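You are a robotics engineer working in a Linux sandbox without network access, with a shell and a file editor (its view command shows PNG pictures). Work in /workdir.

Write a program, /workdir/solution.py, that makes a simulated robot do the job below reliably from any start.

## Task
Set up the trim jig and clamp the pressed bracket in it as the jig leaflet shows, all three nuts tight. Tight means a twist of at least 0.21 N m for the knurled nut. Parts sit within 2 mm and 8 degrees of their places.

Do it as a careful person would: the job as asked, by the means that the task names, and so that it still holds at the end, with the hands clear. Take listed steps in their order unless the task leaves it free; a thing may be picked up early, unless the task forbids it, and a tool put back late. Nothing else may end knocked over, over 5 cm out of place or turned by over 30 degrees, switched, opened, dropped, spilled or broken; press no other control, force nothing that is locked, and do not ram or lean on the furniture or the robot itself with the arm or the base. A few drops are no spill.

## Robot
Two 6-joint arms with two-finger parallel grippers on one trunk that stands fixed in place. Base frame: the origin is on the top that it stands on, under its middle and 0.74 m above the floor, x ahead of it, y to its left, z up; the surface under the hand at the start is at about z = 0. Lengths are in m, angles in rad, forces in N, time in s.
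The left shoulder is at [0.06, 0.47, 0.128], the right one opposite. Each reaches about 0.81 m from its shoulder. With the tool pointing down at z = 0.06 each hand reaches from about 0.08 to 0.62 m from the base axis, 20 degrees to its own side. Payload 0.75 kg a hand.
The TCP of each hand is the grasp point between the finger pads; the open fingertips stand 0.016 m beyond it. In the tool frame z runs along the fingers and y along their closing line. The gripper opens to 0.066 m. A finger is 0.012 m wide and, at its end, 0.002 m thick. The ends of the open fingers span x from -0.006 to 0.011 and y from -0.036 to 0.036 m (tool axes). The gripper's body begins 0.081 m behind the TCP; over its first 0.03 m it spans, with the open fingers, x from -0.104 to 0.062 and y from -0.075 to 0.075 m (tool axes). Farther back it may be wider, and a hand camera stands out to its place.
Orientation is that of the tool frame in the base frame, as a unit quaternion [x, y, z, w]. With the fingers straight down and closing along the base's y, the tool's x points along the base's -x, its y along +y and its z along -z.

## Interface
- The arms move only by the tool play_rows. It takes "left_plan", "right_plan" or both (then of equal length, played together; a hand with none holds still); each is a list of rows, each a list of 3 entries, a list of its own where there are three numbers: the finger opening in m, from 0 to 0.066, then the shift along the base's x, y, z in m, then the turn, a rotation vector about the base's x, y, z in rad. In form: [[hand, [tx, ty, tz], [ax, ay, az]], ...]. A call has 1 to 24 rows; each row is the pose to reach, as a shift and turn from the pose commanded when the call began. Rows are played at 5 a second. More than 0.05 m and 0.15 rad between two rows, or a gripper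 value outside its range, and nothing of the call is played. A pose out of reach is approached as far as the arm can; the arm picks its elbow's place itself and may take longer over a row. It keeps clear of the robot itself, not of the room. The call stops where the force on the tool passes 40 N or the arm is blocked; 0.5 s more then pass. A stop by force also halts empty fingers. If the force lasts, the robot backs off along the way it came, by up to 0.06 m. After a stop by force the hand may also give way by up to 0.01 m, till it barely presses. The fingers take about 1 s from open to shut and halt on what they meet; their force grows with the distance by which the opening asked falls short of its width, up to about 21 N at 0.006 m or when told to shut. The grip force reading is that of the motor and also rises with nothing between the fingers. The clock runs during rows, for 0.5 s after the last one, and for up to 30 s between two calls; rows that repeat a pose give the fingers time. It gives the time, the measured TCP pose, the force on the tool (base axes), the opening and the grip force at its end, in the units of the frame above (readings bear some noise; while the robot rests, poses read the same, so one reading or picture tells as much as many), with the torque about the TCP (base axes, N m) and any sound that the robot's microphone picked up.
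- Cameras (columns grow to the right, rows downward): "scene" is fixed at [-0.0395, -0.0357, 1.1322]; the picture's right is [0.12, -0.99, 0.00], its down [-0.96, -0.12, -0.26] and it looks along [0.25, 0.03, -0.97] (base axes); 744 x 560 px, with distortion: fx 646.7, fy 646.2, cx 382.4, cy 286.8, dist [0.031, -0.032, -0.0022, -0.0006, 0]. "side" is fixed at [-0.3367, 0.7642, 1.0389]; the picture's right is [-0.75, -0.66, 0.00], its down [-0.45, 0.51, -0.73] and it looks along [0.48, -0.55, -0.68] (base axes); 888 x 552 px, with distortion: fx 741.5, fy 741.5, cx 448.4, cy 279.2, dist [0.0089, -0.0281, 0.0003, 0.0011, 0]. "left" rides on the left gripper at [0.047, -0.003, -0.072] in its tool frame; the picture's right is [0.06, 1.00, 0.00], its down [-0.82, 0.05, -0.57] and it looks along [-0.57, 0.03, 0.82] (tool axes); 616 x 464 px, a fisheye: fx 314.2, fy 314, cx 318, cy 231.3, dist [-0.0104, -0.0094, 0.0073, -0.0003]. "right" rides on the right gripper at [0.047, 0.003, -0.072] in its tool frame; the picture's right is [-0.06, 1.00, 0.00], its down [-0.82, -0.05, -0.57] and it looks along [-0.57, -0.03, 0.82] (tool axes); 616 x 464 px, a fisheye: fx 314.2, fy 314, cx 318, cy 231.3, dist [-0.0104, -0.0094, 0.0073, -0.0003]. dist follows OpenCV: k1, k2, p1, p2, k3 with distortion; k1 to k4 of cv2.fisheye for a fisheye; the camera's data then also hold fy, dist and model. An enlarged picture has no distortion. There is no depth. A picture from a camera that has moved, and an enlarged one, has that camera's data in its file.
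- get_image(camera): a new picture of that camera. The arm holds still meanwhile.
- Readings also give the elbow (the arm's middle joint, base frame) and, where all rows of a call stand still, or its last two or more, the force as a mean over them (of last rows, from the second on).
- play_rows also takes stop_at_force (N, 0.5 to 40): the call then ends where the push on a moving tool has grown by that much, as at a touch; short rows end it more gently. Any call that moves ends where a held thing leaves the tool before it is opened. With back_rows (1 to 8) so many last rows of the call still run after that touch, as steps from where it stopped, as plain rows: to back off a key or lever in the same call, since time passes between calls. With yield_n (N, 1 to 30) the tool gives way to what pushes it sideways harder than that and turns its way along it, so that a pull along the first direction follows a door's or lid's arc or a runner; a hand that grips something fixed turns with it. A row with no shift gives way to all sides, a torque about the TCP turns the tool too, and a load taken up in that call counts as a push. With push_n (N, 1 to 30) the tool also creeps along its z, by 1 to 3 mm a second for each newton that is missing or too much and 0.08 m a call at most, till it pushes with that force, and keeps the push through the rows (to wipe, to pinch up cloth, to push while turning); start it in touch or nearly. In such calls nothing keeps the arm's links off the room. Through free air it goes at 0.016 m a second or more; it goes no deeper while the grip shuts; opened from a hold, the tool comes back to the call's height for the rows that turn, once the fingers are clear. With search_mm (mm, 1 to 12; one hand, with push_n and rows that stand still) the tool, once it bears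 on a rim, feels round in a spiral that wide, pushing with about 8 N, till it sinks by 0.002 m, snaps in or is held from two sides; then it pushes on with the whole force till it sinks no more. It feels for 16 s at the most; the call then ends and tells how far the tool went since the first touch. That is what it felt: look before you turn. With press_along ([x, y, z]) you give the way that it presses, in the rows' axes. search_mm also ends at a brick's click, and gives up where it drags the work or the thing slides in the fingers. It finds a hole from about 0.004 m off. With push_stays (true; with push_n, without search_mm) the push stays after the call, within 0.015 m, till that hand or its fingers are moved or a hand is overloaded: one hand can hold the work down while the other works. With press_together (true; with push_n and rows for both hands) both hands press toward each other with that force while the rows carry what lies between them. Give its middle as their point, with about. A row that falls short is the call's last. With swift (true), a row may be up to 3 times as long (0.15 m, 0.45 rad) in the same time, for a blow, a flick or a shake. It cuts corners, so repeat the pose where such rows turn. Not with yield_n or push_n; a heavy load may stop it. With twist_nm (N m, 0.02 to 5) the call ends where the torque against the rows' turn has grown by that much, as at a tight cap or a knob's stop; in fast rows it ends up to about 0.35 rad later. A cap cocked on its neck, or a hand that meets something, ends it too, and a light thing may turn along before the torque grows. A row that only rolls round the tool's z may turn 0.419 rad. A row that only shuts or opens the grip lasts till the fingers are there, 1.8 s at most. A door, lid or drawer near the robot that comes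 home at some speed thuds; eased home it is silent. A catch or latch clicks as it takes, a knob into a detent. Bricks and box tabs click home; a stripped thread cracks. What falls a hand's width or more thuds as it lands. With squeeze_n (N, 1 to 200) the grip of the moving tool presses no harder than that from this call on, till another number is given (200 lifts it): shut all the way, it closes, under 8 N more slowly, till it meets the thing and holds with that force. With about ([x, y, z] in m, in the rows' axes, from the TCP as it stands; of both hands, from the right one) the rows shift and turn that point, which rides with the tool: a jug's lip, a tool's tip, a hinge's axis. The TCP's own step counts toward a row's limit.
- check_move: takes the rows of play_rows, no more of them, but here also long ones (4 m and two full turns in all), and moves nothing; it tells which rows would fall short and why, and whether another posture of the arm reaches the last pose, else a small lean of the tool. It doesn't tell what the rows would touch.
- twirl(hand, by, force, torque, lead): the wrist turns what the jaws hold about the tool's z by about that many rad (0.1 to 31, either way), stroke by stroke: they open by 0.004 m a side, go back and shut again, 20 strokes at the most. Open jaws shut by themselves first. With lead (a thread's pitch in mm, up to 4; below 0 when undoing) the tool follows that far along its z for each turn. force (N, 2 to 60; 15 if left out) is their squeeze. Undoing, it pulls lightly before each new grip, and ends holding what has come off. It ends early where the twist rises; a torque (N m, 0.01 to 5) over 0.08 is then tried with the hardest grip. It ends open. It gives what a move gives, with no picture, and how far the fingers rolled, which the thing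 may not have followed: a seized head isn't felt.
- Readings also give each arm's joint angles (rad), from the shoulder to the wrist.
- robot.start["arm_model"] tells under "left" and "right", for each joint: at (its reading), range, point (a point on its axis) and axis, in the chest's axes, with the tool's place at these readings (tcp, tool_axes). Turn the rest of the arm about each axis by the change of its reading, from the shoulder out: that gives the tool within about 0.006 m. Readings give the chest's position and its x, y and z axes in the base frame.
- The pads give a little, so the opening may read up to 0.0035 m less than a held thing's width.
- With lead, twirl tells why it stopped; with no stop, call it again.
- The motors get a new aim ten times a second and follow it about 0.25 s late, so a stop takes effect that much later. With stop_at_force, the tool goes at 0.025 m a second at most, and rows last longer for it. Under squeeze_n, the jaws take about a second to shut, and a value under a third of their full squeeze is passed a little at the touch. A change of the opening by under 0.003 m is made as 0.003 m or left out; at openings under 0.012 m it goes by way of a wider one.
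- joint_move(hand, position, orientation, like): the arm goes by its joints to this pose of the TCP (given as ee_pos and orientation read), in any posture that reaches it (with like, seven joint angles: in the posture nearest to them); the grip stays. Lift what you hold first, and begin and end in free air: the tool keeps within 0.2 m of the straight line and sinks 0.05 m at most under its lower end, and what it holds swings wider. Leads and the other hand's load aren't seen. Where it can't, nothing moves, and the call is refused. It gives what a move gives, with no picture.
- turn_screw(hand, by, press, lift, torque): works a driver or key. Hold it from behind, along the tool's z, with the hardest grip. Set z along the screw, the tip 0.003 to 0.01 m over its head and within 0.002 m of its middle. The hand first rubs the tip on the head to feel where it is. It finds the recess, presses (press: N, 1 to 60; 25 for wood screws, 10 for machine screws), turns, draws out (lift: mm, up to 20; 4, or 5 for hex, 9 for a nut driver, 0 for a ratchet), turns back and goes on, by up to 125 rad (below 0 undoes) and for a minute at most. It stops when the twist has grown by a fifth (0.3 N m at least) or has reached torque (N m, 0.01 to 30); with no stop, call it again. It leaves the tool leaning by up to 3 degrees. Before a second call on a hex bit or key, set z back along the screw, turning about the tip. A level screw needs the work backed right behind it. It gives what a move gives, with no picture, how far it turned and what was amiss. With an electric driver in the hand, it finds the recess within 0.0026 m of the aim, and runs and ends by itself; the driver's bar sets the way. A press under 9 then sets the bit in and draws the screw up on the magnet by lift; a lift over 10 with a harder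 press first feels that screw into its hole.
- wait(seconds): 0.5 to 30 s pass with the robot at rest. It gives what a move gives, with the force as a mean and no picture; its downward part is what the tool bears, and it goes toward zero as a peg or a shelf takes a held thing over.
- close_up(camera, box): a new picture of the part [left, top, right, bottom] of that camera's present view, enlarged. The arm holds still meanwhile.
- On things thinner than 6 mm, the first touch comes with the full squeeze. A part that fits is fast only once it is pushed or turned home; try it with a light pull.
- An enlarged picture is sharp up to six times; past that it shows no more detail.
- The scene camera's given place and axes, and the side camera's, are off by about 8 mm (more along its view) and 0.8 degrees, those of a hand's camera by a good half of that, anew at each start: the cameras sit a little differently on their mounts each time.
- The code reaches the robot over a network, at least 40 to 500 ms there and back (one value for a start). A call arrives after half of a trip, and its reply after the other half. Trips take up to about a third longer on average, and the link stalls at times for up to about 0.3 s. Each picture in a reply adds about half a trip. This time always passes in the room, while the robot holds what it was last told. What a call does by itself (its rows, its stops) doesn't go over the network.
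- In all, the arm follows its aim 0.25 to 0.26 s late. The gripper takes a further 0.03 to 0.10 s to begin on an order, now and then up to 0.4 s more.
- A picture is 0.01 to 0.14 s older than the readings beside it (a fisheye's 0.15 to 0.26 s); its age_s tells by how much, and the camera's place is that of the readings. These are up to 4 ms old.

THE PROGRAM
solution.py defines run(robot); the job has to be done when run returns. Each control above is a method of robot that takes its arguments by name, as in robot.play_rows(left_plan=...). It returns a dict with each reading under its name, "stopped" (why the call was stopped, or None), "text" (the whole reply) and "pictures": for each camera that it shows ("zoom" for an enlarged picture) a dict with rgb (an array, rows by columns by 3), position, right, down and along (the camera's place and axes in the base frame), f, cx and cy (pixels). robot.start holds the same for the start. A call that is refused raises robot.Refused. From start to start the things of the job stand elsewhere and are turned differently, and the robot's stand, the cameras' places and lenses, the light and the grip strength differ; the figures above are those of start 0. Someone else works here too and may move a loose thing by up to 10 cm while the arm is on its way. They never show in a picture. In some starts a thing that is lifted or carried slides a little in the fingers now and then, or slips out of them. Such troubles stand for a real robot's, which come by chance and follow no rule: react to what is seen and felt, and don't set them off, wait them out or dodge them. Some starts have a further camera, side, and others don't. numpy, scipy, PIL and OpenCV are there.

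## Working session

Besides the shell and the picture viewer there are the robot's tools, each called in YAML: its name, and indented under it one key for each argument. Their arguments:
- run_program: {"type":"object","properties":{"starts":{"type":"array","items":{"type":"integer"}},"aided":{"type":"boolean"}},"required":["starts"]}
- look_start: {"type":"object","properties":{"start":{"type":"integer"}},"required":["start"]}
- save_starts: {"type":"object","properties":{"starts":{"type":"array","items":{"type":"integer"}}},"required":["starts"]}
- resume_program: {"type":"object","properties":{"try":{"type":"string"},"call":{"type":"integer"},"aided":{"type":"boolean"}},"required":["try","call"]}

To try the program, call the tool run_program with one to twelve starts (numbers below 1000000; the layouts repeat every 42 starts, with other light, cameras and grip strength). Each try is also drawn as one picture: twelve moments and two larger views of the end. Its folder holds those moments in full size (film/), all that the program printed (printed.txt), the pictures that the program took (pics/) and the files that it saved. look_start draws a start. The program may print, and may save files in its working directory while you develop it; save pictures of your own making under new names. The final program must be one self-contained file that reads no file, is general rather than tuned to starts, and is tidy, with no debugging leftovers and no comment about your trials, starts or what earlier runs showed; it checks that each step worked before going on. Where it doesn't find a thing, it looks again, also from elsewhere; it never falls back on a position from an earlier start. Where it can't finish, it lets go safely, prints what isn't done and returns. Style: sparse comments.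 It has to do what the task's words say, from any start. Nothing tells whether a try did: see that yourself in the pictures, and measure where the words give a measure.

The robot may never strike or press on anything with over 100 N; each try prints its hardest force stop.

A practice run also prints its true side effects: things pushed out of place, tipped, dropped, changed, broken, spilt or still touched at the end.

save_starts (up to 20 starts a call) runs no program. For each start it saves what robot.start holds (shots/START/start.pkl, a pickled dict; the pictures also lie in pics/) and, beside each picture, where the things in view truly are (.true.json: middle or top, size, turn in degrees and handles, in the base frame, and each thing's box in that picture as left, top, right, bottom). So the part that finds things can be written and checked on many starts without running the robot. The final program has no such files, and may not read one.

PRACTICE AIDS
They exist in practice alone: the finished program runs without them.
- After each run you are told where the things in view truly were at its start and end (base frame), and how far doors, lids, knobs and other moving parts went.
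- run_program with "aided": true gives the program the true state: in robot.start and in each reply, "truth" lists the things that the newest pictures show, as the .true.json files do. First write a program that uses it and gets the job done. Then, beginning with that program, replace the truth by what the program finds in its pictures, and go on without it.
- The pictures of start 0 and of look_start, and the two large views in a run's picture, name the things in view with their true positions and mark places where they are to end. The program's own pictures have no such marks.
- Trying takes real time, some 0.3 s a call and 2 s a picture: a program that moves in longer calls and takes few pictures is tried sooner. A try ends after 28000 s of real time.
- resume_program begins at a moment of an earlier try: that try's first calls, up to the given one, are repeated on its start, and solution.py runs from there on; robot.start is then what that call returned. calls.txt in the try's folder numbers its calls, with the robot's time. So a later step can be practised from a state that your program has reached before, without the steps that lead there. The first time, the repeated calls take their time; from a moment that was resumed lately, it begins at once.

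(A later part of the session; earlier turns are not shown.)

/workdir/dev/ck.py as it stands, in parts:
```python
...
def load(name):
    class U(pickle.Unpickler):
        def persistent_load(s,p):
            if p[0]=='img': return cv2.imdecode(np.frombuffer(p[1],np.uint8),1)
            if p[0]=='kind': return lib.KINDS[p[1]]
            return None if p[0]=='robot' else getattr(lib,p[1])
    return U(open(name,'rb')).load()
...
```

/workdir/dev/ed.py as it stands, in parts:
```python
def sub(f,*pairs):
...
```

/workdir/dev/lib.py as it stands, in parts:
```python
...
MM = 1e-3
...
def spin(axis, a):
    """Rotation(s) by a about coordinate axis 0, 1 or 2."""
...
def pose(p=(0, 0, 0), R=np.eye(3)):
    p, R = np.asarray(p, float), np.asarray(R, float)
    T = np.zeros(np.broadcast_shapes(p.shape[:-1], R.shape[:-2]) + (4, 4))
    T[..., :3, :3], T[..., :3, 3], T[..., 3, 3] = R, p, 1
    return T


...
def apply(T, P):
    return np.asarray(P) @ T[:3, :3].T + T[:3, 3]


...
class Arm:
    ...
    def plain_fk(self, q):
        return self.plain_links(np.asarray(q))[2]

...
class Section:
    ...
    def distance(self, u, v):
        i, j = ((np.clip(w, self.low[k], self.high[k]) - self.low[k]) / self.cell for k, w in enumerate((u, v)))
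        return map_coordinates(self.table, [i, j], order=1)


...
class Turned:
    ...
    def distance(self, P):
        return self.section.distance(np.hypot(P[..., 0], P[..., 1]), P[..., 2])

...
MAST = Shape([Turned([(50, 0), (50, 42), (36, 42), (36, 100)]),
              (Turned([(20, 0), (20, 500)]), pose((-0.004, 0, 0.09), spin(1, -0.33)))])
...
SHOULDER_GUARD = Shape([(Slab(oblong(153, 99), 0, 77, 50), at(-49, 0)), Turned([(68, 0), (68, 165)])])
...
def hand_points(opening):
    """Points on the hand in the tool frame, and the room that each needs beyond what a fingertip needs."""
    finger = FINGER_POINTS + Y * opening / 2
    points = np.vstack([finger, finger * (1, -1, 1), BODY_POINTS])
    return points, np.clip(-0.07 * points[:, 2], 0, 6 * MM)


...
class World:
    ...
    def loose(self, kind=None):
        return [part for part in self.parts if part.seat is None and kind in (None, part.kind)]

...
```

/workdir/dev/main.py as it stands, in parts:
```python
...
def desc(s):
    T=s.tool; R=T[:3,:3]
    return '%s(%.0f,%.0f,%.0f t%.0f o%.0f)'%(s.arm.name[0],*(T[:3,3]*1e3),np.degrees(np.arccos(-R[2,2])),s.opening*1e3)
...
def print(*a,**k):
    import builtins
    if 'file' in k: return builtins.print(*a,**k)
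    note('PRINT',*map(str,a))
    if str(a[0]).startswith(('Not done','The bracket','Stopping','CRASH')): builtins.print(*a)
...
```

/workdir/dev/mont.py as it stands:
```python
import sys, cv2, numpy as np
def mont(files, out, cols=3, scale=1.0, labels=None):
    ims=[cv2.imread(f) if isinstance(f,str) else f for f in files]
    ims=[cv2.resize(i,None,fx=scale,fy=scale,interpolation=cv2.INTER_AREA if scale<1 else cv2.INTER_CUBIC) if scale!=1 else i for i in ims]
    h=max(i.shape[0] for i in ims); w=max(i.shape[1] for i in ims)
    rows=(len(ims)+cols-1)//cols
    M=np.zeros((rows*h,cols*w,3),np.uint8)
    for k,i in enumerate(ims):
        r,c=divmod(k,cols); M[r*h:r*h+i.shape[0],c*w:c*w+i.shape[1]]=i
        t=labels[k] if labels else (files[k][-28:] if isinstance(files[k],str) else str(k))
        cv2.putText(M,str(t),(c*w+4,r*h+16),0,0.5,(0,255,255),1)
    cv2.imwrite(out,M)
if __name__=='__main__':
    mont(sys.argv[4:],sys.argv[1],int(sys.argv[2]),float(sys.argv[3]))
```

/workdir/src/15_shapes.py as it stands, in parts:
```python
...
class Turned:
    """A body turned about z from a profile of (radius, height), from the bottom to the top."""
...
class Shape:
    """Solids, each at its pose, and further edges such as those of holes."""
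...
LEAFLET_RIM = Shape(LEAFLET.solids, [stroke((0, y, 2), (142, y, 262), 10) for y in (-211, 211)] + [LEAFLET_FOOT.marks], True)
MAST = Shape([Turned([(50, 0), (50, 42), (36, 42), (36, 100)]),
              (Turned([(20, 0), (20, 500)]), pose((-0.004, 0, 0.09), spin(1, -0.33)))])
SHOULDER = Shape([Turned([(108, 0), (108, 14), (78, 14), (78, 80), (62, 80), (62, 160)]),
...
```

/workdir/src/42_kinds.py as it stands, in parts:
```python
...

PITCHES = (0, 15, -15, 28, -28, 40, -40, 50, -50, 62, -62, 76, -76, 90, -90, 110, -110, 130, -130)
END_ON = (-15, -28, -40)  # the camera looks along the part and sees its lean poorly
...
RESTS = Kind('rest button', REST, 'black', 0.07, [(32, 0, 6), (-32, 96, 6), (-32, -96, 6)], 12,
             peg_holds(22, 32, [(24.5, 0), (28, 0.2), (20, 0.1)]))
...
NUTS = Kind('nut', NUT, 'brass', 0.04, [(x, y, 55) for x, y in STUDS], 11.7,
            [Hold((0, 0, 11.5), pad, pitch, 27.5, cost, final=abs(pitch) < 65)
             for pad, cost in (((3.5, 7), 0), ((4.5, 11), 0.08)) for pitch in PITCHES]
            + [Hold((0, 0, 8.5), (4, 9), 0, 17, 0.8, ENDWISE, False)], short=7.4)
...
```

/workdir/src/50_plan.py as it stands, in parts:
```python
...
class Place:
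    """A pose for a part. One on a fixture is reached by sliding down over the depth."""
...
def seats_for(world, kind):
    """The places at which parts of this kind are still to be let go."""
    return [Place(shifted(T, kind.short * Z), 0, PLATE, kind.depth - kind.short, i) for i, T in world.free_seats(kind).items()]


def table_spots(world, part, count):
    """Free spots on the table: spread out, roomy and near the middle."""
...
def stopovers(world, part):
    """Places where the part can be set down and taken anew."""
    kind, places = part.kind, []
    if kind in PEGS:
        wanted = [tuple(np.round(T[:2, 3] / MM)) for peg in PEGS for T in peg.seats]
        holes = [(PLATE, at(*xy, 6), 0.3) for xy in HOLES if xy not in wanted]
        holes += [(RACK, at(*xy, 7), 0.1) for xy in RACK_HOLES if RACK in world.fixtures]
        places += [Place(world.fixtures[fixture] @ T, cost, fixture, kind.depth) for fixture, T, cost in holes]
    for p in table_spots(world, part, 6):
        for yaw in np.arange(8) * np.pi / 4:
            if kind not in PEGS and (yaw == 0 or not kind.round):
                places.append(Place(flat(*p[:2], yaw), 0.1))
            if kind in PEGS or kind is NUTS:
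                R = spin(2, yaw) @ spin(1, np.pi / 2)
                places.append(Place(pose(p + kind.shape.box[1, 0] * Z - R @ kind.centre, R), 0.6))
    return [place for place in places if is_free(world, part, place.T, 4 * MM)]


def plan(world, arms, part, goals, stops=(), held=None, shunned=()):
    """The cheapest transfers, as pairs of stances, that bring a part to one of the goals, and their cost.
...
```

```bash
cd /workdir; cat src/60_cell.py; cat src/10_arm.py
```

```text
# ---------------------------------------------------------------- the robot at its table

# Offset from the plate's middle (x, y toward the arm's side, z), then the tool's yaw, pitch and roll.
CALIBRATION_POSES = [(0, 0.10, 0.22, 0, 0, 0), (0, 0.10, 0.16, -1.2, 0, 0), (0, 0.06, 0.14, 1.2, 0, 0),
                     (0, 0.06, 0.14, 2.6, 0, 0), (-0.04, 0, 0.135, 0, -0.5, 0), (0, 0.10, 0.135, 0, 0, 0.5),
                     (-0.03, 0.12, 0.135, -0.5, 0, -0.5), (0, 0.14, 0.18, 0.5, 0.2, 0), (0, 0.04, 0.18, -0.6, -0.3, 0.3)]
# Bearing from the shoulder toward the table's middle, distance, the tool's yaw and its backward lean.
SURVEY_POSES = [(44, 0.42, 90, 15), (62, 0.42, 90, 15), (80, 0.42, 90, 15), (60, 0.25, 0, 25), (25, 0.39, 0, 22),
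                (5, 0.39, 0, 22), (15, 0.24, 0, 25), (8, 0.30, -90, 15), (33, 0.30, -90, 15), (58, 0.30, -90, 15),
                (83, 0.30, -90, 15), (-15, 0.39, 0, 22), (-22, 0.25, 0, 25)]


class Cell:
    """Moves the arms about and takes pictures with them."""

    def __init__(self, robot):
        self.robot = robot
        self.arms = [Arm(robot, 'left'), Arm(robot, 'right')]
        self.world = World(self.arms)
        self.busy = None

    @staticmethod
    def home(arm):
        return arm.ik(pose(arm.base * (1, 1, 0) + (0.22, 0, 0.25), DOWN))[0]

    def travel(self, arm, q, opening=None, held=None, load=None):
        if self.busy not in (None, arm):
            other, self.busy = self.busy, None
            self.travel(other, self.home(other))
        self.busy = arm
        path = route(self.world, arm, arm.q, q, max(arm.opening, opening or 0), held, load=load)
        if path is None:
            raise Trouble('no free way for the %s arm' % arm.name)
        stopped = arm.follow(path, opening, rest=4)
        if stopped:
            raise Trouble('the %s arm was stopped: %s' % (arm.name, stopped))

    def look_from(self, arm, q):
        """A list with the picture from there, or an empty one if the arm does not get there."""
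        try:
            self.travel(arm, q, OPEN)
        except Trouble as trouble:
            print('Leaving out a picture: %s.' % trouble)
            self.regain(self.busy)
            return []
        view = View(self.robot.get_image(camera=arm.name)['pictures'][arm.name], arm)
        arm.reading = view.reading
        return [view]

    def zoom(self, arm, points, margin=15):
        """An enlarged picture of these points."""
        lens = View(self.robot.start['pictures'][arm.name])
        uv = lens.project(np.reshape(points, (-1, 3)), arm.tool @ arm.mount)
        half = int(np.clip(np.ptp(uv, axis=0).max() / 2 + margin, 50, lens.size[1] / 2 - 1))
        u, v = np.clip((uv.min(0) + uv.max(0)) / 2, half, lens.size - half).astype(int).tolist()
        reply = self.robot.close_up(camera=arm.name, box=[u - half, v - half, u + half, v + half])
        view = View(reply['pictures']['zoom'], arm)
        arm.reading = view.reading
        return view

    def look_around(self, p, distance=0.2):
        """Pictures of a place from several sides."""
        views = []
        for arm in sorted(self.arms, key=lambda arm: np.linalg.norm(arm.base - p)):
            bearing = np.arctan2(*(p - arm.base)[1::-1])
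            for side in (-2.3, -0.8, 0.8, 2.3):
                options = [view_poses(arm, p, distance + extra, steepness, bearing + side * np.array([1, 0.8, 0.6]))
                           for extra in (0, 0.05) for steepness in (1.05, 1.3, 0.8, 1.5)]
                q, margin = arm.ik(np.concatenate(options))
                for option in q[margin > 0]:
                    if self.world.room(arm, option, OPEN)[0] > 0.015 and route(self.world, arm, arm.q, option, OPEN):
                        views += self.look_from(arm, option)
                        break
            if len(views) >= 3:
                break
        return views

    def regain(self, arm):
        """After a mishap: lifts the hand into free air and sets its commanded pose anew."""
        q = raised(arm, arm.q, 0.05 if arm.tool[2, 3] < 0.12 else 0)
        if q is not None:
            arm.follow([q])
            with suppress(self.robot.Refused):
                arm.sync(q)

    def calibrate(self):
        for arm in self.arms:
            arm.sync(self.home(arm))
        _, plate = find_plate(View(self.robot.get_image(camera='scene')['pictures']['scene']))
        calibration, views = Calibration(self.arms, plate), []
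        self.world.fixtures = {PLATE: plate, LEAFLET_RANGE: plate @ at(180, 0)}
        for arm in self.arms:
            used = 0
            for dx, dy, z, yaw, pitch, roll in CALIBRATION_POSES:
                p = calibration.plate[:3, 3] + (dx, dy * arm.side, z)
                A = spin(2, np.arctan2(*(p - arm.base)[1::-1]))
                R = A @ spin(0, roll) @ spin(1, pitch) @ spin(2, yaw * arm.side) @ DOWN
                q, margin = arm.ik(pose(p - np.arange(0, 0.2, 0.01)[:, None] * A[:, 0], R))
                for view in self.look_from(arm, q[(margin > 0).argmax()]):
                    views.append(view)
                    used += calibration.add(view, 0.2 if used < 2 else 0.1)
                if used == 7:
                    break
            if used < 4:
                raise Trouble('the %s camera does not find the plate' % arm.name)
            views += self.survey(arm)
        self.world.fixtures[PLATE] = calibration.plate
        for view in views:
            view.update()
        for arm in self.arms:
            learn_tints(arm, [view for view in views if view.arm is arm], self.world.plate)
        return views

    def survey(self, arm, height=0.22):
        views = []
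        for bearing, distance, yaw, lean in SURVEY_POSES:
            A = spin(2, np.radians(-arm.side * bearing))
            R = A @ spin(2, np.radians(-arm.side * yaw)) @ spin(1, np.radians(lean)) @ DOWN
            p = arm.base * (1, 1, 0) + A[:, 0] * distance + height * Z
            q, margin = arm.ik(pose(p, R))
            if margin > 0 and p[1] < self.world.table[1, 1] and self.world.room(arm, q, OPEN)[0] > 0.015:
                views += self.look_from(arm, q)
        return views
# ---------------------------------------------------------------- arms

UPPER, CRANK, FOREARM, HAND = 0.3, 0.0595, 0.3, 0.1998
Q_LOW = np.array([-2.6, -1.5, 0.50, -2.2, 0.22, -2.93])
Q_HIGH = np.array([2.6, 1.16, 2.85, 2.2, 2.10, 2.93])
OPEN, PAD_GIVE = 0.066, 1.6 * MM
SLIP = np.array([0.9, 1.5, 1.5, 2.2, 2.0, 1.5]) * MM
TRUST = np.array([0.7, 0.8, 0.7, 0.5, 0.5, 0.5])
SUBSETS = (np.arange(1, 64)[:, None] >> np.arange(6) & 1).astype(bool)


class Arm:
    """One arm. Joint angles and poses are the calibrated ones; those of the robot's own model are called plain."""

    def __init__(self, robot, name):
        self.robot, self.name = robot, name
        start = robot.start
        model = start['arm_model'][name]
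        chest = np.array(start['chest position'])
        self.base = np.array(model['point'][1]) + np.round(chest, 3)
        self.side = np.sign(self.base[1])
        self.signs = np.array([-1, 1, 1, -1, 1, -1.0]) if model['axis'][0][2] < 0 else np.ones(6)
        tool = pose(np.array(model['tcp']) + chest, np.array(model['tool_axes']).T)
        self.nominal_mount = inv(tool) @ given_pose(start['pictures'][name])
        self.nominal_mount[:3, :3] = Rotation.from_matrix(self.nominal_mount[:3, :3]).as_matrix()
        self.offsets, self.mount_error, self.stand = np.zeros(6), np.zeros(6), np.eye(4)
        self.opening = min(start[name + '_grip_width'], OPEN)
        self.load, self.drags = 0.0, [0.05]
        self.read(start)
        self.lose_track()

    def plain_links(self, q):
        """Frames of the upper arm, the forearm and the tool."""
        R1 = spin(2, q[..., 0]) @ spin(1, q[..., 1])
        R2 = R1 @ spin(1, q[..., 2])
        R = R2 @ spin(2, q[..., 3]) @ spin(1, q[..., 4]) @ spin(2, q[..., 5])
        elbow = self.base + R1 @ np.array([CRANK, 0, UPPER])
        tcp = elbow + R2[..., 2] * FOREARM + R[..., 2] * HAND
        return pose(self.base, R1), pose(elbow, R2), pose(tcp, R)

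    def links(self, q):
        return [self.stand @ T for T in self.plain_links(q)]

    def plain_fk(self, q):
        return self.plain_links(np.asarray(q))[2]

    def fk(self, q):
        return self.stand @ self.plain_fk(q)

    def ik(self, T):
        """Joint angles for pose(s) T, and their distance from the nearest limit."""
        return self.plain_ik(inv(self.stand) @ T)

    def plain_ik(self, T):
        R = T[..., :3, :3]
        w = T[..., :3, 3] - R[..., 2] * HAND - self.base
        upper, crank = np.hypot(UPPER, CRANK), np.arctan2(CRANK, UPPER)
        cos = ((w ** 2).sum(-1) - upper ** 2 - FOREARM ** 2) / (2 * upper * FOREARM)
        bend = np.arccos(np.clip(cos, -1, 1))
        q0 = np.arctan2(w[..., 1], w[..., 0])
        q1 = (np.arctan2(np.hypot(w[..., 0], w[..., 1]), w[..., 2]) - crank
              - np.arctan2(FOREARM * np.sin(bend), upper + FOREARM * np.cos(bend)))
        M = np.swapaxes(spin(2, q0) @ spin(1, q1 + bend + crank), -1, -2) @ R
        q = np.stack([q0, q1, bend + crank, np.arctan2(M[..., 1, 2], M[..., 0, 2]),
                      np.arccos(np.clip(M[..., 2, 2], -1, 1)),
                      np.arctan2(M[..., 2, 1], -M[..., 2, 0])], -1)
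        return q, np.minimum(q - Q_LOW, Q_HIGH - q).min(-1)

    def jacobian(self, q, point=None):
        upper, fore, tool = self.links(q)
        point = tool[:3, 3] if point is None else point
        wrist = fore[:3, 3] + fore[:3, 2] * FOREARM
        axes = np.array([Z, fore[:3, 1], fore[:3, 1], fore[:3, 2],
                         fore[:3, :3] @ spin(2, q[3])[:, 1], tool[:3, 2]])
        pivots = np.array([upper[:3, 3], upper[:3, 3], fore[:3, 3], wrist, wrist, wrist])
        return np.vstack([np.cross(axes, point - pivots).T, axes.T])

    @property
    def q(self):
        return self.reading + self.offsets

    @property
    def tool(self):
        return self.fk(self.q)

    @property
    def mount(self):
        return pose(self.mount_error[:3]) @ self.nominal_mount @ pose(R=turn(self.mount_error[3:]))

    def read(self, reply):
        q = np.delete(reply[self.name + '_joint angles'], 2) * self.signs
        J = self.jacobian(q)[:3]
        miss = reply[self.name + '_ee_pos'] - self.plain_fk(q)[:3, 3]
        self.reading = q + np.linalg.solve(J.T @ J + 0.02 * np.eye(6), J.T @ miss)
        self.width = reply[self.name + '_grip_width']
        self.torque = np.array(reply[self.name + '_wrist_torque'])
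        self.reply = reply

    def slack(self, q):
        """How far each joint hangs from its aim under gravity, and half its dead band."""
        _, fore, tool = self.plain_links(q)
        out = spin(2, q[0])[:, 0]
        elbow, tip = (fore[:3, 3] - self.base) @ out, (tool[:3, 3] - self.base) @ out
        wrist = elbow + FOREARM * fore[:3, 2] @ out
        torque = 9.81 * (0.65 * elbow + 0.845 * wrist + 0.30 * tip) - 6.0
        sag = np.array([0.3, 22.5 + 3.3 * torque, 6.0, 0.5, 0.3, 0.3]) * MM
        band = np.array([3.2, 19.5 + 2.0 * torque, 8.0, 3.0, 3.6, 3.4]) * MM
        return sag + self.give(q, -9.81 * self.load * Z), band

    def give(self, q, force, point=None):
        """Joint deflection under a force on the tool."""
        return self.jacobian(q, point)[:3].T @ force / np.array([250, 265, 227, 80, 90, 60.0])

    def sync(self, q):
        """Goes to q by an absolute move, after which the commanded pose is known."""
        aim = q - self.offsets - self.slack(q)[0]
        T = self.plain_fk(aim)
        self.read(self.robot.joint_move(
            hand=self.name, position=T[:3, 3].tolist(), like=np.insert(aim * self.signs, 2, 0).tolist(),
            orientation=Rotation.from_matrix(T[:3, :3]).as_quat().tolist()))
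        self.aim, self.command, self.wander, self.lost = aim, T, np.zeros(6), False

    def lose_track(self):
        """After a move that the robot ended itself, the commanded pose can only be guessed."""
        self.aim = self.reading - self.slack(self.q)[0]
        self.command, self.wander, self.lost = self.plain_fk(self.aim), np.zeros(6), True

    def play(self, aims, openings=None, **options):
        """Plays joint aims as rows. Returns why the call was stopped, or None."""
        openings = [self.opening] * len(aims) if openings is None else openings
        steps, last = [], self.aim
        for aim, opening in zip(aims, openings):
            n, most = int(abs(aim[5] - last[5])) + 1, 0.146 if (aim - last)[:5].any() else 0.41
            while True:
                between = np.linspace(last, aim, n + 1)
                T = self.plain_fk(between)
                excess = max(np.linalg.norm(np.diff(T[:, :3, 3], axis=0), axis=1).max() / 0.048,
                             np.linalg.norm(turn_of((T[1:] @ inv(T[:-1]))[:, :3, :3]), axis=1).max() / most)
                if excess <= 1:
                    break
                n = max(n + 1, int(n * excess))
            steps += [(q, opening) for q in between[1:]]
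            last = aim
        for i in range(0, len(steps), 24):
            A, chunk = self.command, steps[i:i + 24]
            rows = [[float(opening), (B[:3, 3] - A[:3, 3]).round(4).tolist(),
                     turn_of(B[:3, :3] @ A[:3, :3].T).round(4).tolist()]
                    for B, opening in ((self.plain_fk(aim), opening) for aim, opening in chunk)]
            self.read(self.robot.play_rows(**{self.name + '_plan': rows}, **options))
            self.aim, self.opening = chunk[-1]
            self.command = pose(A[:3, 3] + rows[-1][1], turn(rows[-1][2]) @ A[:3, :3])
            if self.reply['stopped'] or 'out of reach' in self.reply['text']:
                self.lose_track()
                return self.reply['stopped'] or 'out of reach'
        return None

    def aim_for(self, q, way):
        """The aim that drags each joint to q in the given direction."""
        sag, band = self.slack(q)
        return q - self.offsets - sag - self.wander + way * band

    def follow(self, path, opening=None, push=None, rest=1, **options):
        """Follows joint waypoints, leading each joint by its dead band."""
        aims, last, way = [], self.q, np.zeros(6)
        for q in path:
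            moving = np.abs(q - last) > 0.6 * MM
            way = np.where(moving, np.sign(q - last), way)
            if not aims:
                aims.append(self.aim_for(last, 0.8 * way))
            aims.append(self.aim_for(q, way))
            last = np.where(moving, q, last)
        if push is not None:
            aims += [aims[-1] + self.give(q, push) * f for f in (0.5, 1.0)]
        aims += [aims[-1]] * rest
        stopped = self.play(aims, None if opening is None else [opening] * len(aims), **options)
        if push is None and not stopped:
            self.learn(q, way)
        return stopped

    def learn(self, q, way):
        limit = np.inf if self.lost else 15 * MM
        self.wander = np.clip(self.wander + (self.q - q) * np.abs(way) * TRUST, -limit, limit)

    def line(self, T, step=0.03, start=None):
        """Joint waypoints on the straight line to pose T."""
        A = self.tool if start is None else start
        d, w = T[:3, 3] - A[:3, 3], turn_of(T[:3, :3] @ A[:3, :3].T)
        n = int(max(np.linalg.norm(d) / step, np.linalg.norm(w) / (3 * step))) + 1
        f = np.arange(1, n + 1)[:, None] / n
        q, margin = self.ik(pose(A[:3, 3] + f * d, turn(f * w) @ A[:3, :3]))
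        if margin.min() < -0.09:
            raise Trouble('a pose is out of reach')
        return list(q)

    def miss(self, T, point):
        return np.r_[apply(T, point) - apply(self.tool, point), turn_of(T[:3, :3] @ self.tool[:3, :3].T)]

    def nudge(self, T, point, tolerance):
        """One small move toward T. Joints stick and slip, so only those that are worth it are moved."""
        J = self.jacobian(self.q, apply(self.tool, point))
        Jw, error = J / tolerance[:, None], self.miss(T, point) / tolerance
        best = (np.inf, None, None)
        for joints in SUBSETS:
            step = np.zeros(6)
            step[joints] = np.linalg.solve(Jw[:, joints].T @ Jw[:, joints] + np.eye(joints.sum()) * 100,
                                           Jw[:, joints].T @ error)
            aim = np.where(joints, self.aim_for(self.q + step, np.sign(step)), self.aim)
            travel = np.linalg.norm(J[:3] @ (aim - self.aim))
            cost = (((Jw @ step - error) ** 2).sum() + ((Jw * SLIP * joints) ** 2).sum()
                    + min(travel, 0.015) * 0.06 * MM / tolerance[0] ** 2)
            best = min(best, (cost, step, aim), key=lambda b: b[0])
        goal = self.q + best[1]
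        stopped = self.play([best[2]] * 2)
        if not stopped:
            self.learn(goal, np.sign(best[1]))
        return stopped

    def settle(self, T, point=(0, 0, 0), across=0.6 * MM, along=1.0 * MM, lean=0.015, tries=8):
        """Small corrections till the given point of the tool is where pose T puts it."""
        for _ in range(tries + 1):
            miss = self.miss(T, point)
            if np.hypot(*miss[:2]) < across and abs(miss[2]) < along and np.linalg.norm(miss[3:]) < lean:
                return True
            if _ == tries or self.nudge(T, point, np.array([across, across, along, lean, lean, lean])):
                return False

    def dip(self, depth, point, force):
        """Lowers a point of the tool by the shoulder alone, then presses and stirs it so that it finds a chamfer."""
        q, way, tip = self.q, np.eye(6)[1], apply(self.tool, point)
        step = way * depth / -self.jacobian(q, tip)[2, 1]
        aims = [self.aim_for(q + f * step, way) for f in (0, 0.5, 1)]
        stirs = [self.give(q, -min(k / 2 + 0.5, 1) * force * Z, tip) + self.give(q, stir * spin(2, 1.2 * k) @ X, tip) * (1 - way)
                 for k, stir in enumerate([0] * 2 + [2.0] * 3 + [3.5] * 11 + [1.5, 0, 0])]
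        return self.play(aims + [aims[-1] + stir for stir in stirs])

    def roll(self, to, **options):
        return self.play([np.r_[self.aim[:5], to - self.offsets[5]]] * 2, **options)

    def grip(self, opening):
        return self.play([self.aim], [opening])

    def holds(self, width):
        """Whether the shut fingers have something of about this width between them."""
        return self.opening == 0 and abs(self.width + PAD_GIVE - width) < 3.5 * MM
```

```bash
cd /workdir/dev; cat > t75.py <<'E'
from ck import *
for n in (277,283,289):
    arms,world=load('../runs/039_start75/t%d.pkl'%n)
    arm=arms[0]
    T=arm.plain_fk(arm.reading); C=arm.command
    print(n,T[:3,3]/MM,T[:3,2],T[:3,0])
    P,need=hand_points(0.037)
    W=apply(T,P)
    r=np.hypot(W[:,0],W[:,1]); i=r.argmin()
    print(' nearest to axis',r[i]/MM,W[i]/MM,P[i]/MM, 'mast gap',MAST.distance(W,0.1).min()/MM)
    print(' guard',SHOULDER_GUARD.distance(W-arm.base*(1,1,0),0.2).min()/MM, 'min x',W[W[:,0].argmin()]/MM)
E
python3 t75.py; cat devlog.py | head -80; grep -h "relocate 0\.[0-4]" ../runs/03[5-9]*/log.txt | awk '{print $3}' | sort -n | uniq -c; grep -l "meet the robot" ../runs/*/log.txt
```

```text
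277 [106.4   37.35  42.53] [ 0.44 -0.5  -0.75] [ 0.51 -0.54  0.67]
 nearest to axis 30.271561343732223 [ 20.64  22.15 107.14] [  7.2  75.  -78. ] mast gap -2.4365692230335267
 guard 30.0 min x [-29.46 148.86  72.95]
283 [111.2   33.24  41.05] [ 0.44 -0.5  -0.75] [-0.51  0.55 -0.66]
 nearest to axis 31.068843103955142 [ 25.34  17.98 105.51] [ -7.2 -75.  -78. ] mast gap -4.043496533405995
 guard 200.0 min x [-9.82 56.6  99.29]
289 [104.65  38.77  39.7 ] [ 0.43 -0.5  -0.75] [ 0.52 -0.55  0.66]
 nearest to axis 30.612017426370443 [ 19.36  23.71 104.98] [  7.2  75.  -78. ] mast gap -2.2573358061726037
 guard 30.0 min x [-30.59 150.67  71.47]
import pickle, time
class Spy:
    def __init__(s,robot): s._r=robot; s.start=robot.start; s.Refused=robot.Refused; s.n=0; s.truth=robot.start.get('truth')
    def __getattr__(s,k):
        f=getattr(s._r,k)
        def g(**a):
            r=f(**a); s.n+=1
            if r.get('truth'): s.truth=r['truth']
            if 'clock' in r: s.clock=r['clock']
            return r
        return g
def dump_views(views,name,**extra):
    out=[]
    for v in views:
        d={k:x for k,x in v.__dict__.items() if k not in('arm','cache','rgb')}
        d['png']=cv2.imencode('.png',v.rgb)[1]; d['hand']=v.arm.name if v.arm else None; out.append(d)
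    pickle.dump(dict(views=out,**extra),open(name,'wb'))
np.set_printoptions(precision=2,suppress=True,linewidth=170)
class _P(pickle.Pickler):
    def persistent_id(s,o):
        if isinstance(o,Spy): return ('robot',)
        if isinstance(o,type) and globals().get(o.__name__) is o and o.__module__==Spy.__module__: return ('cls',o.__name__)
        if isinstance(o,np.ndarray) and o.dtype==np.uint8 and o.ndim==3 and o.size>200000:
            return ('img',cv2.imencode('.png',o)[1].tobytes())
        if type(o).__name__=="Kind" : return ("kind",o.name)
        if isinstance(o,Shape): return ("cls",[k for k,x in globals().items() if x is o][0])
        return None
def save_state(name,o):
    with open(name,'wb') as f: _P(f,4).dump(o)
def load_state(name,robot):
    class U(pickle.Unpickler):
        def persistent_load(s,p):
            if p[0]=='img': return cv2.imdecode(np.frombuffer(p[1],np.uint8),1)
            if p[0]=='kind': return KINDS[p[1]]
            return robot if p[0]=='robot' else globals()[p[1]]
    return U(open(name,'rb')).load()
KINDS={k.name:k for k in ORDER}
NOTE=dict(n=0,robot=None,ims=[])
def draw_fit(v,shape,T,size=360):
    k=size/v.size.max(); im=cv2.resize(np.ascontiguousarray(v.rgb[:,:,::-1]),None,fx=k,fy=k,interpolation=cv2.INTER_AREA)
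    p=Probes(v,shape,T,0.001,())
    if p.count:
        for uv,s in zip(p.uv,p.support(T)): cv2.circle(im,tuple((((uv+0.5)*k-0.5)*16).astype(int)),10,(0,255,0) if s>0.3 else (255,0,255),-1,cv2.LINE_AA,4)
    return im
def note(what,*a):
    n=NOTE['robot'].n if NOTE['robot'] else 0
    if a and isinstance(a[0],View):
        im=draw_fit(*a[:3]); cv2.putText(im,'%d %s'%(n,what),(2,12),0,0.45,(0,255,255)); cv2.imwrite('n%04d_%s.jpg'%(n,what),im); a=a[3:]
    print(n,what,*[np.round(np.asarray(x,float),2) if not isinstance(x,str) else x for x in a],flush=True,file=NOTE.setdefault('f',None) or NOTE.update(f=open('log.txt','w')) or NOTE['f'])
      1 0.01
      1 0.02
      1 0.03
      1 0.04
      1 0.05
      1 0.1
      1 0.19
      1 0.27
      2 0.38
      1 0.44
      1 0.45
      1 0.49
../runs/039_start75/log.txt
```

```bash
cd /workdir; for d in runs/03[3-9]_*; do echo "$d $(tail -1 $d/log.txt | cut -c1-20) picks=$(grep -c ' -- ' $d/log.txt)"; grep -E "TROUBLE.*left the tool" $d/log.txt | cut -c1-120; awk '$2=="held"{gsub(/[\[\]]/,""); if ($4*$4+$5*$5+$6*$6>9) print "   slid",$0}' $d/log.txt; done; sed -n '/^378 /,/^420 /p' runs/039_start49/log.txt | cut -c1-150
```

```text
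runs/033_start1 593 END 73.04 picks=22
   slid 132 held 0.82 -1.87  0.17  2.38  0.25 -0.3   0.21
runs/034_start1  picks=
runs/035_start0 85 find bracket 1.23 picks=0
runs/035_start19 77 find bracket 1.22 picks=0
runs/035_start2 77 find bracket 1.19 picks=0
runs/035_start24 79 find bracket 1.25 picks=0
runs/035_start3 77 find bracket 1.31 picks=0
runs/035_start31 78 find bracket 1.19 picks=0
runs/035_start5 78 find bracket 1.27 picks=0
runs/035_start8 678 END 200.5 picks=23
602 TROUBLE the nut is not where it should be stopped in row 4 (right hand): the held thing left the tool; the commanded
runs/036_start0 686 END 102.33 picks=23
runs/036_start19 558 END 66.46 picks=20
   slid 225 held 0.58 -2.94  0.58  2.89  0.61 -1.52  0.76
runs/036_start3 644 END 87.33 picks=22
runs/036_start31 616 END 93.98 picks=21
runs/037_start0  [ 0.64  0.8   1.45  picks=0
runs/038_start64 465 END 122.13 picks=20
runs/038_start66 444 END 69.64 picks=20
runs/038_start69 114 END 43.73 picks=0
runs/038_start76 1117 END 203.56 picks=30
   slid 563 held 0.69 -2.56  0.48 -5.39  -0.02 -21.56  -0.18
   slid 614 held 0.53 -0.1   0.02  3.16 0.75 4.47 0.2 
   slid 691 held 0.55  4.16 -0.12 10.77   1.29 -16.89   0.4 
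   slid 724 held 0.69 -2.33  0.54 -3.22  -0.58 -15.12   0.49
   slid 737 held 0.67 -2.03 -0.03 -6.81   1.13 -14.66  -0.52
   slid 744 held 0.36 -0.34 -0.03 -3.71  0.19 -4.66 -0.06
   slid 767 held 0.76 3.26 0.71 3.09 3.47 1.55 0.82
   slid 790 held 0.74 4.29 0.35 5.99  -0.36 -15.51  -0.07
   slid 834 held 0.72  2.43  0.46 10.1   0.16 15.74 -0.25
   slid 847 held 0.69 11.21 -0.14 11.68 -0.13 10.65  0.13
runs/039_start106 642 END 100.87 picks=22
runs/039_start108 625 END 72.33 picks=21
runs/039_start111 620 END 93.0 picks=23
   slid 197 held 0.66 0.85 0.43 3.47 -0.48 -4.22  0.53
   slid 287 held 0.55 9.34 0.11 9.6  -0.55 -4.69  0.23
   slid 417 held 0.7  1.01 -0.24  2.93  0.01 -1.58  0.  
runs/039_start118 645 END 90.96 picks=24
91 TROUBLE the rest button is not where it should be stopped in row 4 (right hand): the held thing left the tool; the co
   slid 306 held 0.64 0.41 0.15 3.56  0.2  -0.27  0.63
runs/039_start49 1019 END 237.1 picks=24
388 TROUBLE the washer is not where it should be stopped in row 7 (right hand): the held thing left the tool; the comman
507 TROUBLE the nut is not where it should be stopped in row 4 (right hand): the held thing left the tool; the commanded
   slid 222 held 0.85  0.09  0.87 10.75  0.15 -0.25  0.  
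runs/039_start52 630 END 103.02 picks=22
runs/039_start56 684 END 82.61 picks=25
runs/039_start75 792 END 132.03 picks=28
   slid 267 held 0.68 0.15 0.61 7.81 -0.03 -9.29  0.4 
378 relocate 0.79 [ 0.51 -0.43  0.2 ] 0.19
378 == install washer 79.2
378 -- washer r(334,-288,32 t0 o39) r(268,-144,71 t0 o39)
382 relocate 0.93 [-0.12 -0.34  0.85] 0.01
383 landed [ 0.22 -0.84 -2.08 -2.76  4.94 -0.35] None
386 gripped [-0.48  0.75 -0.57 -2.12  0.75 -0.59] 21.5
388 PRINT Setting the washer down: the right arm was stopped: stopped in row 7 (right hand): the held thing left the tool; the commanded pose is now t
388 PRINT Recovering: the washer is not where it should be.
388 TROUBLE the washer is not where it should be stopped in row 7 (right hand): the held thing left the tool; the commanded pose is now the measured o
388 TEXT stopped in row 7 (right hand): the held thing left the tool; the commanded pose is now the measured one
400 find washer 1.28 [ 334.59 -265.45    6.38] 0.0
400 -- washer r(332,-334,32 t0 o39) r(261,-149,71 t0 o39)
402 relocate 0.93 [ 0.04 -0.46  1.13] 0.01
403 landed [ 0.44  0.21 -1.1   1.91 -2.39  0.88] None
404 gripped [ 0.53 -0.04 -0.11 -0.55 -0.76  2.25] 21.3
407 held 0.83 [0.52 0.89 0.2 ] [ 0.22  0.02 -0.  ]
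407 fixture 0.48 [-0.15 -0.82  0.14]
408 settled [ 0.22 -0.49 -0.63 -3.21 -4.7   3.42] 0.0 0.0
409 entered [  0.52   1.58   5.97  20.31 -19.27   6.67]
410 pushed [-0.2   0.4  -1.12  2.09 -2.01  3.32]
413 relocate 0.86 [ 0.32 -0.34  0.66] 0.07
413 -- washer r(335,-243,32 t0 o39) r(389,-53,71 t0 o39)
415 relocate 0.89 [-0.12 -0.19  0.64] 0.0
416 landed [-0.29 -0.25 -2.34 -0.29  1.06  0.72] None
418 gripped [ 0.21 -0.03  0.75  2.87 -2.96  5.47] 22.9
421 held 0.84 [-0.43  0.87 -0.08] [ 0.08 -0.03 -0.  ]
421 fixture 0.56 [-0.24 -0.65  0.22]
422 settled [ 0.47  0.72 -0.61 -1.51  0.97 -2.33] 0.0 0.0
423 entered [  0.4    1.61  12.25  15.44 -15.03  -0.04]
424 pushed [-0.1   0.16 -0.18  2.02 -4.74 -0.77]
427 relocate 0.87 [-0.13 -0.13  0.5 ] 0.05
427 -- washer r(337,-269,21 t0 o39) r(267,40,71 t0 o39)
430 relocate 0.86 [ 0.59 -0.35  1.69] 0.01
431 landed [-0.33 -0.61 -1.57 -2.12  0.69 -0.65] None
433 gripped [ 0.48  0.09  0.58  1.37 -4.01 -0.47] 21.5
436 held 0.72 [-1.93  0.88 -0.17] [ 0.    0.68 -0.  ]
436 fixture 0.48 [-0.02 -0.4   0.28]
437 settled [ 0.21  1.09  0.42  1.36 -2.81 -2.04] 0.0 0.0
438 entered [ -0.22   1.12   9.78  21.34 -10.57   0.63]
439 pushed [-0.58 -0.31 -1.12 -1.1   4.38  1.42]
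442 relocate 0.9 [-0.08 -0.52 -0.2 ] 0.37
442 == install nut 92.71
442 -- nut r(185,-145,23 t0 o42) r(270,-147,85 t0 o42)
445 relocate 0.92 [-0.34 -0.62  0.81] 0.02
446 landed [-0.54 -0.34 -1.65  3.24  2.24 -2.64] None
448 gripped [ 0.28 -0.08  0.29  4.27  1.86  5.39] 26.6
452 held 0.79 [-0.05  0.82  0.3 ] [0.37 0.47 0.  ]
452 fixture 0.53 [ 0.64  0.22 -0.2 ]
454 settled [ 0.47 -0.4   0.66  0.25 -1.47 -0.35] 0.0 0.0
455 entered [ 0.26 -0.07  3.64 11.08 -8.18 -2.74]
456 pushed [ 0.15 -0.14 -0.81 -6.36  4.19 -1.41]
459 relocate 0.87 [0.54 0.3  0.77] 0.32
462 relocate 0.87 [ 0.3  -0.57  0.52] 0.27
463 landed [-0.53  1.97  0.47  6.01  1.26  4.87] None
465 gripped [-0.06  0.01  1.16 -6.75 -2.51  1.35] 26.1
467 stroke 2.84 0.04 [ 0.22 -0.29  2.69 -7.61 -4.96  7.66] None
472 stroke 2.84 0.02 [  0.13   0.07   0.19   5.55 -13.2    8.02] None
476 stroke 2.84 0.06 [  0.01  -0.98  -0.67   5.69 -10.33   4.28] None
481 stroke 2.84 0.02 [  0.25   0.07   1.22   5.86 -10.03   4.97] None
485 stroke 2.84 0.04 [  0.34   0.43   0.86   5.5  -11.37   6.65] None
490 stroke 2.84 0.05 [ 0.3  -0.2   0.9   2.29 -9.58  6.13] None
494 stroke 1.33 -0.21 [ 0.7  -0.05  0.13  4.43 -7.81  2.72] stopped in row 12 (r
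498 relocate 0.87 [-0.02  0.94  0.24] 0.85
498 snug 1.0 55.53
498 -- nut r(460,-155,22 t0 o42) r(389,-53,85 t0 o42)
501 relocate 0.9 [-0.3  -0.44  1.23] 0.01
502 landed [ 1.05 -1.93 -2.01 -6.63 -0.92  0.64] None
506 gripped [ 0.21 -0.13  1.39  8.78  0.95  1.12] 27.1
507 PRINT Recovering: the nut is not where it should be.
507 TROUBLE the nut is not where it should be stopped in row 4 (right hand): the held thing left the tool; the commanded pose is now the measured one
507 TEXT stopped in row 4 (right hand): the held thing left the tool; the commanded pose is now the measured one
519 find nut 1.29 [ 464.78 -115.84    8.57] 180.0
519 -- nut r(205,-360,23 t0 o42) r(389,-53,85 t0 o42)
521 relocate 0.81 [ 0.93 -0.07  1.53] 0.03
522 landed [-0.24  0.88 -1.73  2.77 -5.49  1.9 ] None
524 gripped [ 0.53  0.2   0.02  2.67 -5.57 -3.22] 27.1
528 held 0.83 [-0.08  0.84  0.44] [0.45 0.05 0.  ]
528 fixture 0.58 [-0.01 -0.5   0.87]
529 settled [ 0.27 -0.46 -0.63  0.66 -3.62 -2.2 ] 0.0 0.0
530 entered [  0.09   1.11   5.05  16.54 -10.84   1.73]
531 pushed [-0.03  0.95  0.53 -0.86  2.73  1.35]
534 relocate 0.86 [-0.2  -0.6   1.13] 0.3
536 relocate 0.85 [ 0.26 -0.58  0.41] 0.78
537 landed [ 0.46  0.75  1.06  1.93 -5.09 -0.07] None
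538 gripped [ 1.23  0.46  1.43  2.24 -7.36 -0.72] 26.0
540 stroke 2.85 0.05 [ 0.77  0.62  2.58  4.4  -6.51  0.8 ] None
545 stroke 2.84 0.06 [-0.05 -0.53 -0.82  9.81 -6.72 -1.01] None
550 stroke 2.85 0.03 [  0.79   0.75   2.07  18.11 -11.03  -1.66] None
557 stroke 2.84 0.07 [  0.34  -0.46  -1.4   17.93 -11.17  -2.3 ] None
564 stroke 2.84 0.04 [ 0.6  -0.14 -1.62  3.85  0.08 -2.32] None
570 stroke 2.84 0.02 [ 0.36 -0.1   1.57 -2.3   5.15 -2.03] None
575 stroke 1.06 -0.19 [ 1.55 -0.35 -0.1  -4.39  4.57 -3.11] stopped in row 11 (r
579 relocate 0.86 [-0.03  0.88  0.24] 0.67
579 snug 1.0 55.49
579 PRINT Recovering: the nut is not where it should be.
579 TROUBLE the nut is not where it should be 
579 TEXT 
589 find nut 1.3 [ 464.71 -115.67    8.46] 180.0
589 PRINT Recovering: the nut is not where it should be.
589 TROUBLE the nut is not where it should be 
589 TEXT 
600 find nut 1.28 [ 464.86 -115.88    8.43] 180.0
600 PRINT Recovering: the nut is not where it should be.
600 TROUBLE the nut is not where it should be 
600 TEXT 
611 find nut 1.28 [ 464.76 -115.58    8.53] 180.0
611 PRINT Recovering: the nut is not where it should be.
611 TROUBLE the nut is not where it should be 
611 TEXT 
622 find nut 1.29 [ 464.58 -115.74    8.55] 180.0
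622 PRINT Recovering: the nut is not where it should be.
622 TROUBLE the nut is not where it should be 
622 TEXT 
633 find nut 1.29 [ 464.58 -115.8     8.62] 180.0
633 PRINT Recovering: the nut is not where it should be.
633 TROUBLE the nut is not where it should be 
633 TEXT 
644 find nut 1.29 [ 464.7  -115.72    8.59] 180.0
644 PRINT Recovering: the nut is not where it should be.
644 TROUBLE the nut is not where it should be 
644 TEXT 
655 find nut 1.29 [ 464.62 -115.59    8.52] 180.0
655 PRINT Recovering: the nut is not where it should be.
655 TROUBLE the nut is not where it should be 
655 TEXT 
666 find nut 1.29 [ 464.74 -115.67    8.48] 180.0
666 PRINT Recovering: the nut is not where it should be.
666 TROUBLE the nut is not where it should be 
666 TEXT 
677 find nut 1.29 [403.72 -32.49  26.62] 180.0
677 PRINT Recovering: the nut is not where it should be.
677 TROUBLE the nut is not where it should be 
677 TEXT 
688 find nut 1.27 [ 464.34 -115.99    8.44] 180.0
688 PRINT Recovering: the nut is not where it should be.
688 TROUBLE the nut is not where it should be 
688 TEXT 
699 find nut 1.27 [ 464.54 -115.72    8.48] 180.0
699 PRINT Recovering: the nut is not where it should be.
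699 TROUBLE the nut is not where it should be 
699 TEXT 
710 find nut 1.29 [ 464.66 -115.75    8.62] 180.0
710 PRINT Recovering: the nut is not where it should be.
710 TROUBLE the nut is not where it should be 
710 TEXT 
721 find nut 1.29 [ 464.58 -115.6     8.42] 180.0
721 PRINT Recovering: the nut is not where it should be.
721 TROUBLE the nut is not where it should be 
721 TEXT 
732 find nut 1.31 [ 464.58 -115.77    8.42] 180.0
732 PRINT Recovering: the nut is not where it should be.
732 TROUBLE the nut is not where it should be 
732 TEXT 
743 find nut 1.28 [ 464.48 -115.78    8.45] 180.0
743 PRINT Recovering: the nut is not where it should be.
743 TROUBLE the nut is not where it should be 
743 TEXT 
754 find nut 1.32 [ 464.66 -115.69    8.63] 180.0
754 PRINT Recovering: the nut is not where it should be.
754 TROUBLE the nut is not where it should be 
754 TEXT 
765 find nut 1.31 [ 464.65 -115.74    8.42] 180.0
765 PRINT Recovering: the nut is not where it should be.
765 TROUBLE the nut is not where it should be 
765 TEXT 
776 find nut 1.29 [ 464.63 -115.7     8.49] 180.0
776 PRINT Recovering: the nut is not where it should be.
776 TROUBLE the nut is not where it should be 
776 TEXT 
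787 find nut 1.3 [ 464.71 -115.67    8.64] 180.0
787 PRINT Recovering: the nut is not where it should be.
787 TROUBLE the nut is not where it should be 
787 TEXT 
798 find nut 1.28 [ 464.62 -115.67    8.49] 180.0
798 PRINT Recovering: the nut is not where it should be.
798 TROUBLE the nut is not where it should be 
798 TEXT 
809 find nut 1.3 [ 464.59 -115.69    8.52] 180.0
809 PRINT Recovering: the nut is not where it should be.
809 TROUBLE the nut is not where it should be 
809 TEXT 
820 find nut 1.29 [ 464.68 -115.82    8.54] 180.0
820 PRINT Recovering: the nut is not where it should be.
820 TROUBLE the nut is not where it should be 
820 TEXT 
831 find nut 1.29 [ 464.66 -115.59    8.54] 180.0
831 PRINT Recovering: the nut is not where it should be.
831 TROUBLE the nut is not where it should be 
831 TEXT 
842 find nut 1.29 [ 464.59 -115.69    8.43] 180.0
842 PRINT Recovering: the nut is not where it should be.
842 TROUBLE the nut is not where it should be 
842 TEXT 
853 find nut 1.31 [ 464.72 -115.7     8.44] 180.0
853 PRINT Recovering: the nut is not where it should be.
853 TROUBLE the nut is not where it should be 
853 TEXT 
864 find nut 1.3 [ 464.65 -115.64    8.6 ] 180.0
864 PRINT Recovering: the nut is not where it should be.
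864 TROUBLE the nut is not where it should be 
864 TEXT 
875 find nut 1.28 [ 464.51 -115.62    8.63] 180.0
875 PRINT Recovering: the nut is not where it should be.
875 TROUBLE the nut is not where it should be 
875 TEXT 
886 find nut 1.31 [ 464.63 -115.66    8.53] 180.0
886 PRINT Recovering: the nut is not where it should be.
886 TROUBLE the nut is not where it should be 
886 TEXT 
897 find nut 1.29 [ 464.6  -115.72    8.63] 180.0
897 PRINT Recovering: the nut is not where it should be.
897 TROUBLE the nut is not where it should be 
897 TEXT 
908 find nut 1.3 [ 464.7  -115.74    8.54] 180.0
908 PRINT Recovering: the nut is not where it should be.
908 TROUBLE the nut is not where it should be 
908 TEXT 
919 find nut 1.29 [ 464.62 -115.64    8.56] 180.0
919 PRINT Recovering: the nut is not where it should be.
919 TROUBLE the nut is not where it should be 
919 TEXT 
930 find nut 1.29 [ 464.62 -115.75    8.44] 180.0
930 PRINT Recovering: the nut is not where it should be.
930 TROUBLE the nut is not where it should be 
930 TEXT 
941 find nut 1.3 [ 464.59 -115.9     8.53] 180.0
941 PRINT Recovering: the nut is not where it should be.
941 TROUBLE the nut is not where it should be 
941 TEXT 
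952 find nut 1.28 [ 464.64 -115.72    8.5 ] 180.0
952 PRINT Recovering: the nut is not where it should be.
952 TROUBLE the nut is not where it should be 
952 TEXT 
963 find nut 1.29 [ 464.6  -115.59    8.43] 180.0
963 PRINT Recovering: the nut is not where it should be.
963 TROUBLE the nut is not where it should be 
963 TEXT 
974 find nut 1.28 [ 464.56 -115.89    8.61] 180.0
974 PRINT Recovering: the nut is not where it should be.
974 TROUBLE the nut is not where it should be 
974 TEXT 
985 find nut 1.28 [ 464.67 -115.76    8.44] 180.0
985 PRINT Recovering: the nut is not where it should be.
985 TROUBLE the nut is not where it should be 
985 TEXT 
996 find nut 1.32 [ 464.77 -115.67    8.47] 180.0
996 PRINT Recovering: the nut is not where it should be.
996 TROUBLE the nut is not where it should be 
996 TEXT 
1007 find nut 1.29 [ 464.65 -115.68    8.5 ] 180.0
1007 PRINT Recovering: the nut is not where it should be.
1007 TROUBLE the nut is not where it should be 
1007 TEXT 
1018 find nut 1.31 [ 464.76 -115.72    8.47] 180.0
1018 PRINT Stopping: not every nut could be put in its place.
1019 PRINT Not done: 1 x nut to be seated, 3 x nut to be tightened.
1019 END 237.1tail: cannot open 'runs/034_start1/log.txt' for reading: No such file or directory
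grep: runs/034_start1/log.txt: No such file or directory
grep: runs/034_start1/log.txt: No such file or directory
awk: fatal: cannot open file `runs/034_start1/log.txt' for reading: No such file or directory
```

```bash
cd /workdir/dev; cat > e1.py <<'E'
from ed import sub
sub('42_kinds.py',
("PITCHES = (0, 15, -15, 28, -28, 40, -40, 50, -50, 62, -62, 76, -76, 90, -90, 110, -110, 130, -130)",
 "PITCHES = (0, 15, -15, 28, -28, 40, -40, 50, -50, 62, -62, 76, -76, 90, -90, 110, -110, 130, -130, 155, -155, 180)"),
("for pad, cost in (((3.5, 7), 0), ((4.5, 11), 0.08)) for pitch in PITCHES]",
 "for pad, cost in (((3.5, 7), 0), ((4.5, 11), 0.08), ((4.5, 14), 0.5)) for pitch in PITCHES]"))
sub('50_plan.py',
("""    for p in table_spots(world, part, 6):
""","""    for p in table_spots(world, part, 6):
        if part.T[2, 2] < -0.9 and kind in (RESTS, NUTS):
            places.append(Place(pose(p + kind.shape.box[1, 2] * Z, spin(0, np.pi)), 0.3))
"""))
sub('15_shapes.py',
("""MAST = Shape([Turned([(50, 0), (50, 42), (36, 42), (36, 100)]),
              (Turned([(20, 0), (20, 500)]), pose((-0.004, 0, 0.09), spin(1, -0.33)))])""",
"""MAST = Shape([Turned([(50, 0), (50, 115)]), (Turned([(32, 0), (32, 500)]), pose((-0.004, 0, 0.09), spin(1, -0.33)))])"""))
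E
cat ed.py; python3 e1.py; cd ..; python3 dev/build.py dev/devlog.py dev/main.py; cd dev; cat b2.py; cat > t49b.py <<'E'
from ck import *
import time
arms,world=load('../runs/039_start49/t589.pkl')
nut=world.loose(NUTS)[0]
t=time.time()
c,tr=plan(world,arms,nut,seats_for(world,NUTS),stopovers(world,nut))
print(c,time.time()-t)
for a,b in tr: print(desc(a),desc(b))
E
python3 t49b.py; grep -n "get_image" ../runs/039_start49/calls.txt | awk '$1+0>666 && $1+0<680' | cut -c1-80; ls ../runs/039_start49/pics | wc -l;  ls ../runs/039_start49/pics | tail -3
```

```text
def sub(f,*pairs):
    f='/workdir/src/'+f
    s=open(f).read()
    for a,b in pairs:
        if isinstance(a,tuple): a=s[s.index(a[0]):s.index(a[1],s.index(a[0])) if a[1] else None]
        assert s.count(a)==1,(f,a,s.count(a))
        s=s.replace(a,b)
    open(f,'w').write(s)
2179 lines
from ck import *
import re,os
def survey(run,arms,upto=200):
    fs=sorted(glob.glob(run+'/pics/*.png'),key=lambda f:int(f.split('/')[-1].split('_')[0]))
    out=[]
    for f in fs:
        n=f.split('_')[-1][:-4]
        if n=='zoom': break
        if n in('left','right') and int(f.split('/')[-1].split('_')[0])>0: out.append(from_pic(f,arms[n=='right']))
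    return out
if __name__=='__main__':
  LINE=Shape(PIN_HOLES.solids,[stroke((x,-105,3.1),(x,105,3.1),10) for x in (41.2,42.8)],True)
  ims=[]
  for run in ['../runs/038_start76','../runs/038_start64','../runs/038_start66','../runs/036_start0','../runs/036_start3','../runs/036_start19','../runs/036_start31']:
    arms,W=load(run+'/w0.pkl'); br=[p for p in W.parts if p.kind is BRACKETS][0]
    views=survey(run,arms); near=[v for v in views if v.scale(br.T[:3,3])>700]
    F=br.T@flat(0,0,np.pi)
    print(run,len(views),len(near),'survey holes',[round(float(support(PIN_HOLES,S,near)),2) for S in (br.T,F)],'line',[round(float(support(LINE,S,near)),2) for S in (br.T,F)],'n',[sum(Probes(v,PIN_HOLES,S,MM).count for v in near) for S in (br.T,F)])
    L=open(run+'/log.txt').read().splitlines(); i=[k for k,l in enumerate(L) if '-- bracket' in l][0]; n=int(L[i+1].split()[0])
    v=from_pic(zooms(run)[n],arms[1],0.055); T,f=fit(BRACKET,br.T,[v],[2*MM,2*MM,1.2*MM,0.004,0.004,0.05]); F=T@flat(0,0,np.pi)
    print('    zoom',round(f,2),[round(float(support(PIN_HOLES,S,[v])),2) for S in (T,F)],'line',[round(float(support(LINE,S,[v])),2) for S in (T,F)],[Probes(v,PIN_HOLES,S,MM).count for S in (T,F)])
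    ims.append(frame_plan(v,T,3,(-55,-125),(55,125),0.5))
  cv2.imwrite('/tmp/m.png',np.hstack(ims))
inf 4.0632407665252686
671:671 1559.4 s get_image
673:673 1563.4 s get_image
675:675 1568.3 s get_image
677:677 1572.3 s get_image
564
994_right.png
999_right.json
999_right.pngTraceback (most recent call last):
  File "/workdir/dev/t49b.py", line 8, in <module>
    for a,b in tr: print(desc(a),desc(b))
               ^^
TypeError: 'NoneType' object is not iterable
```

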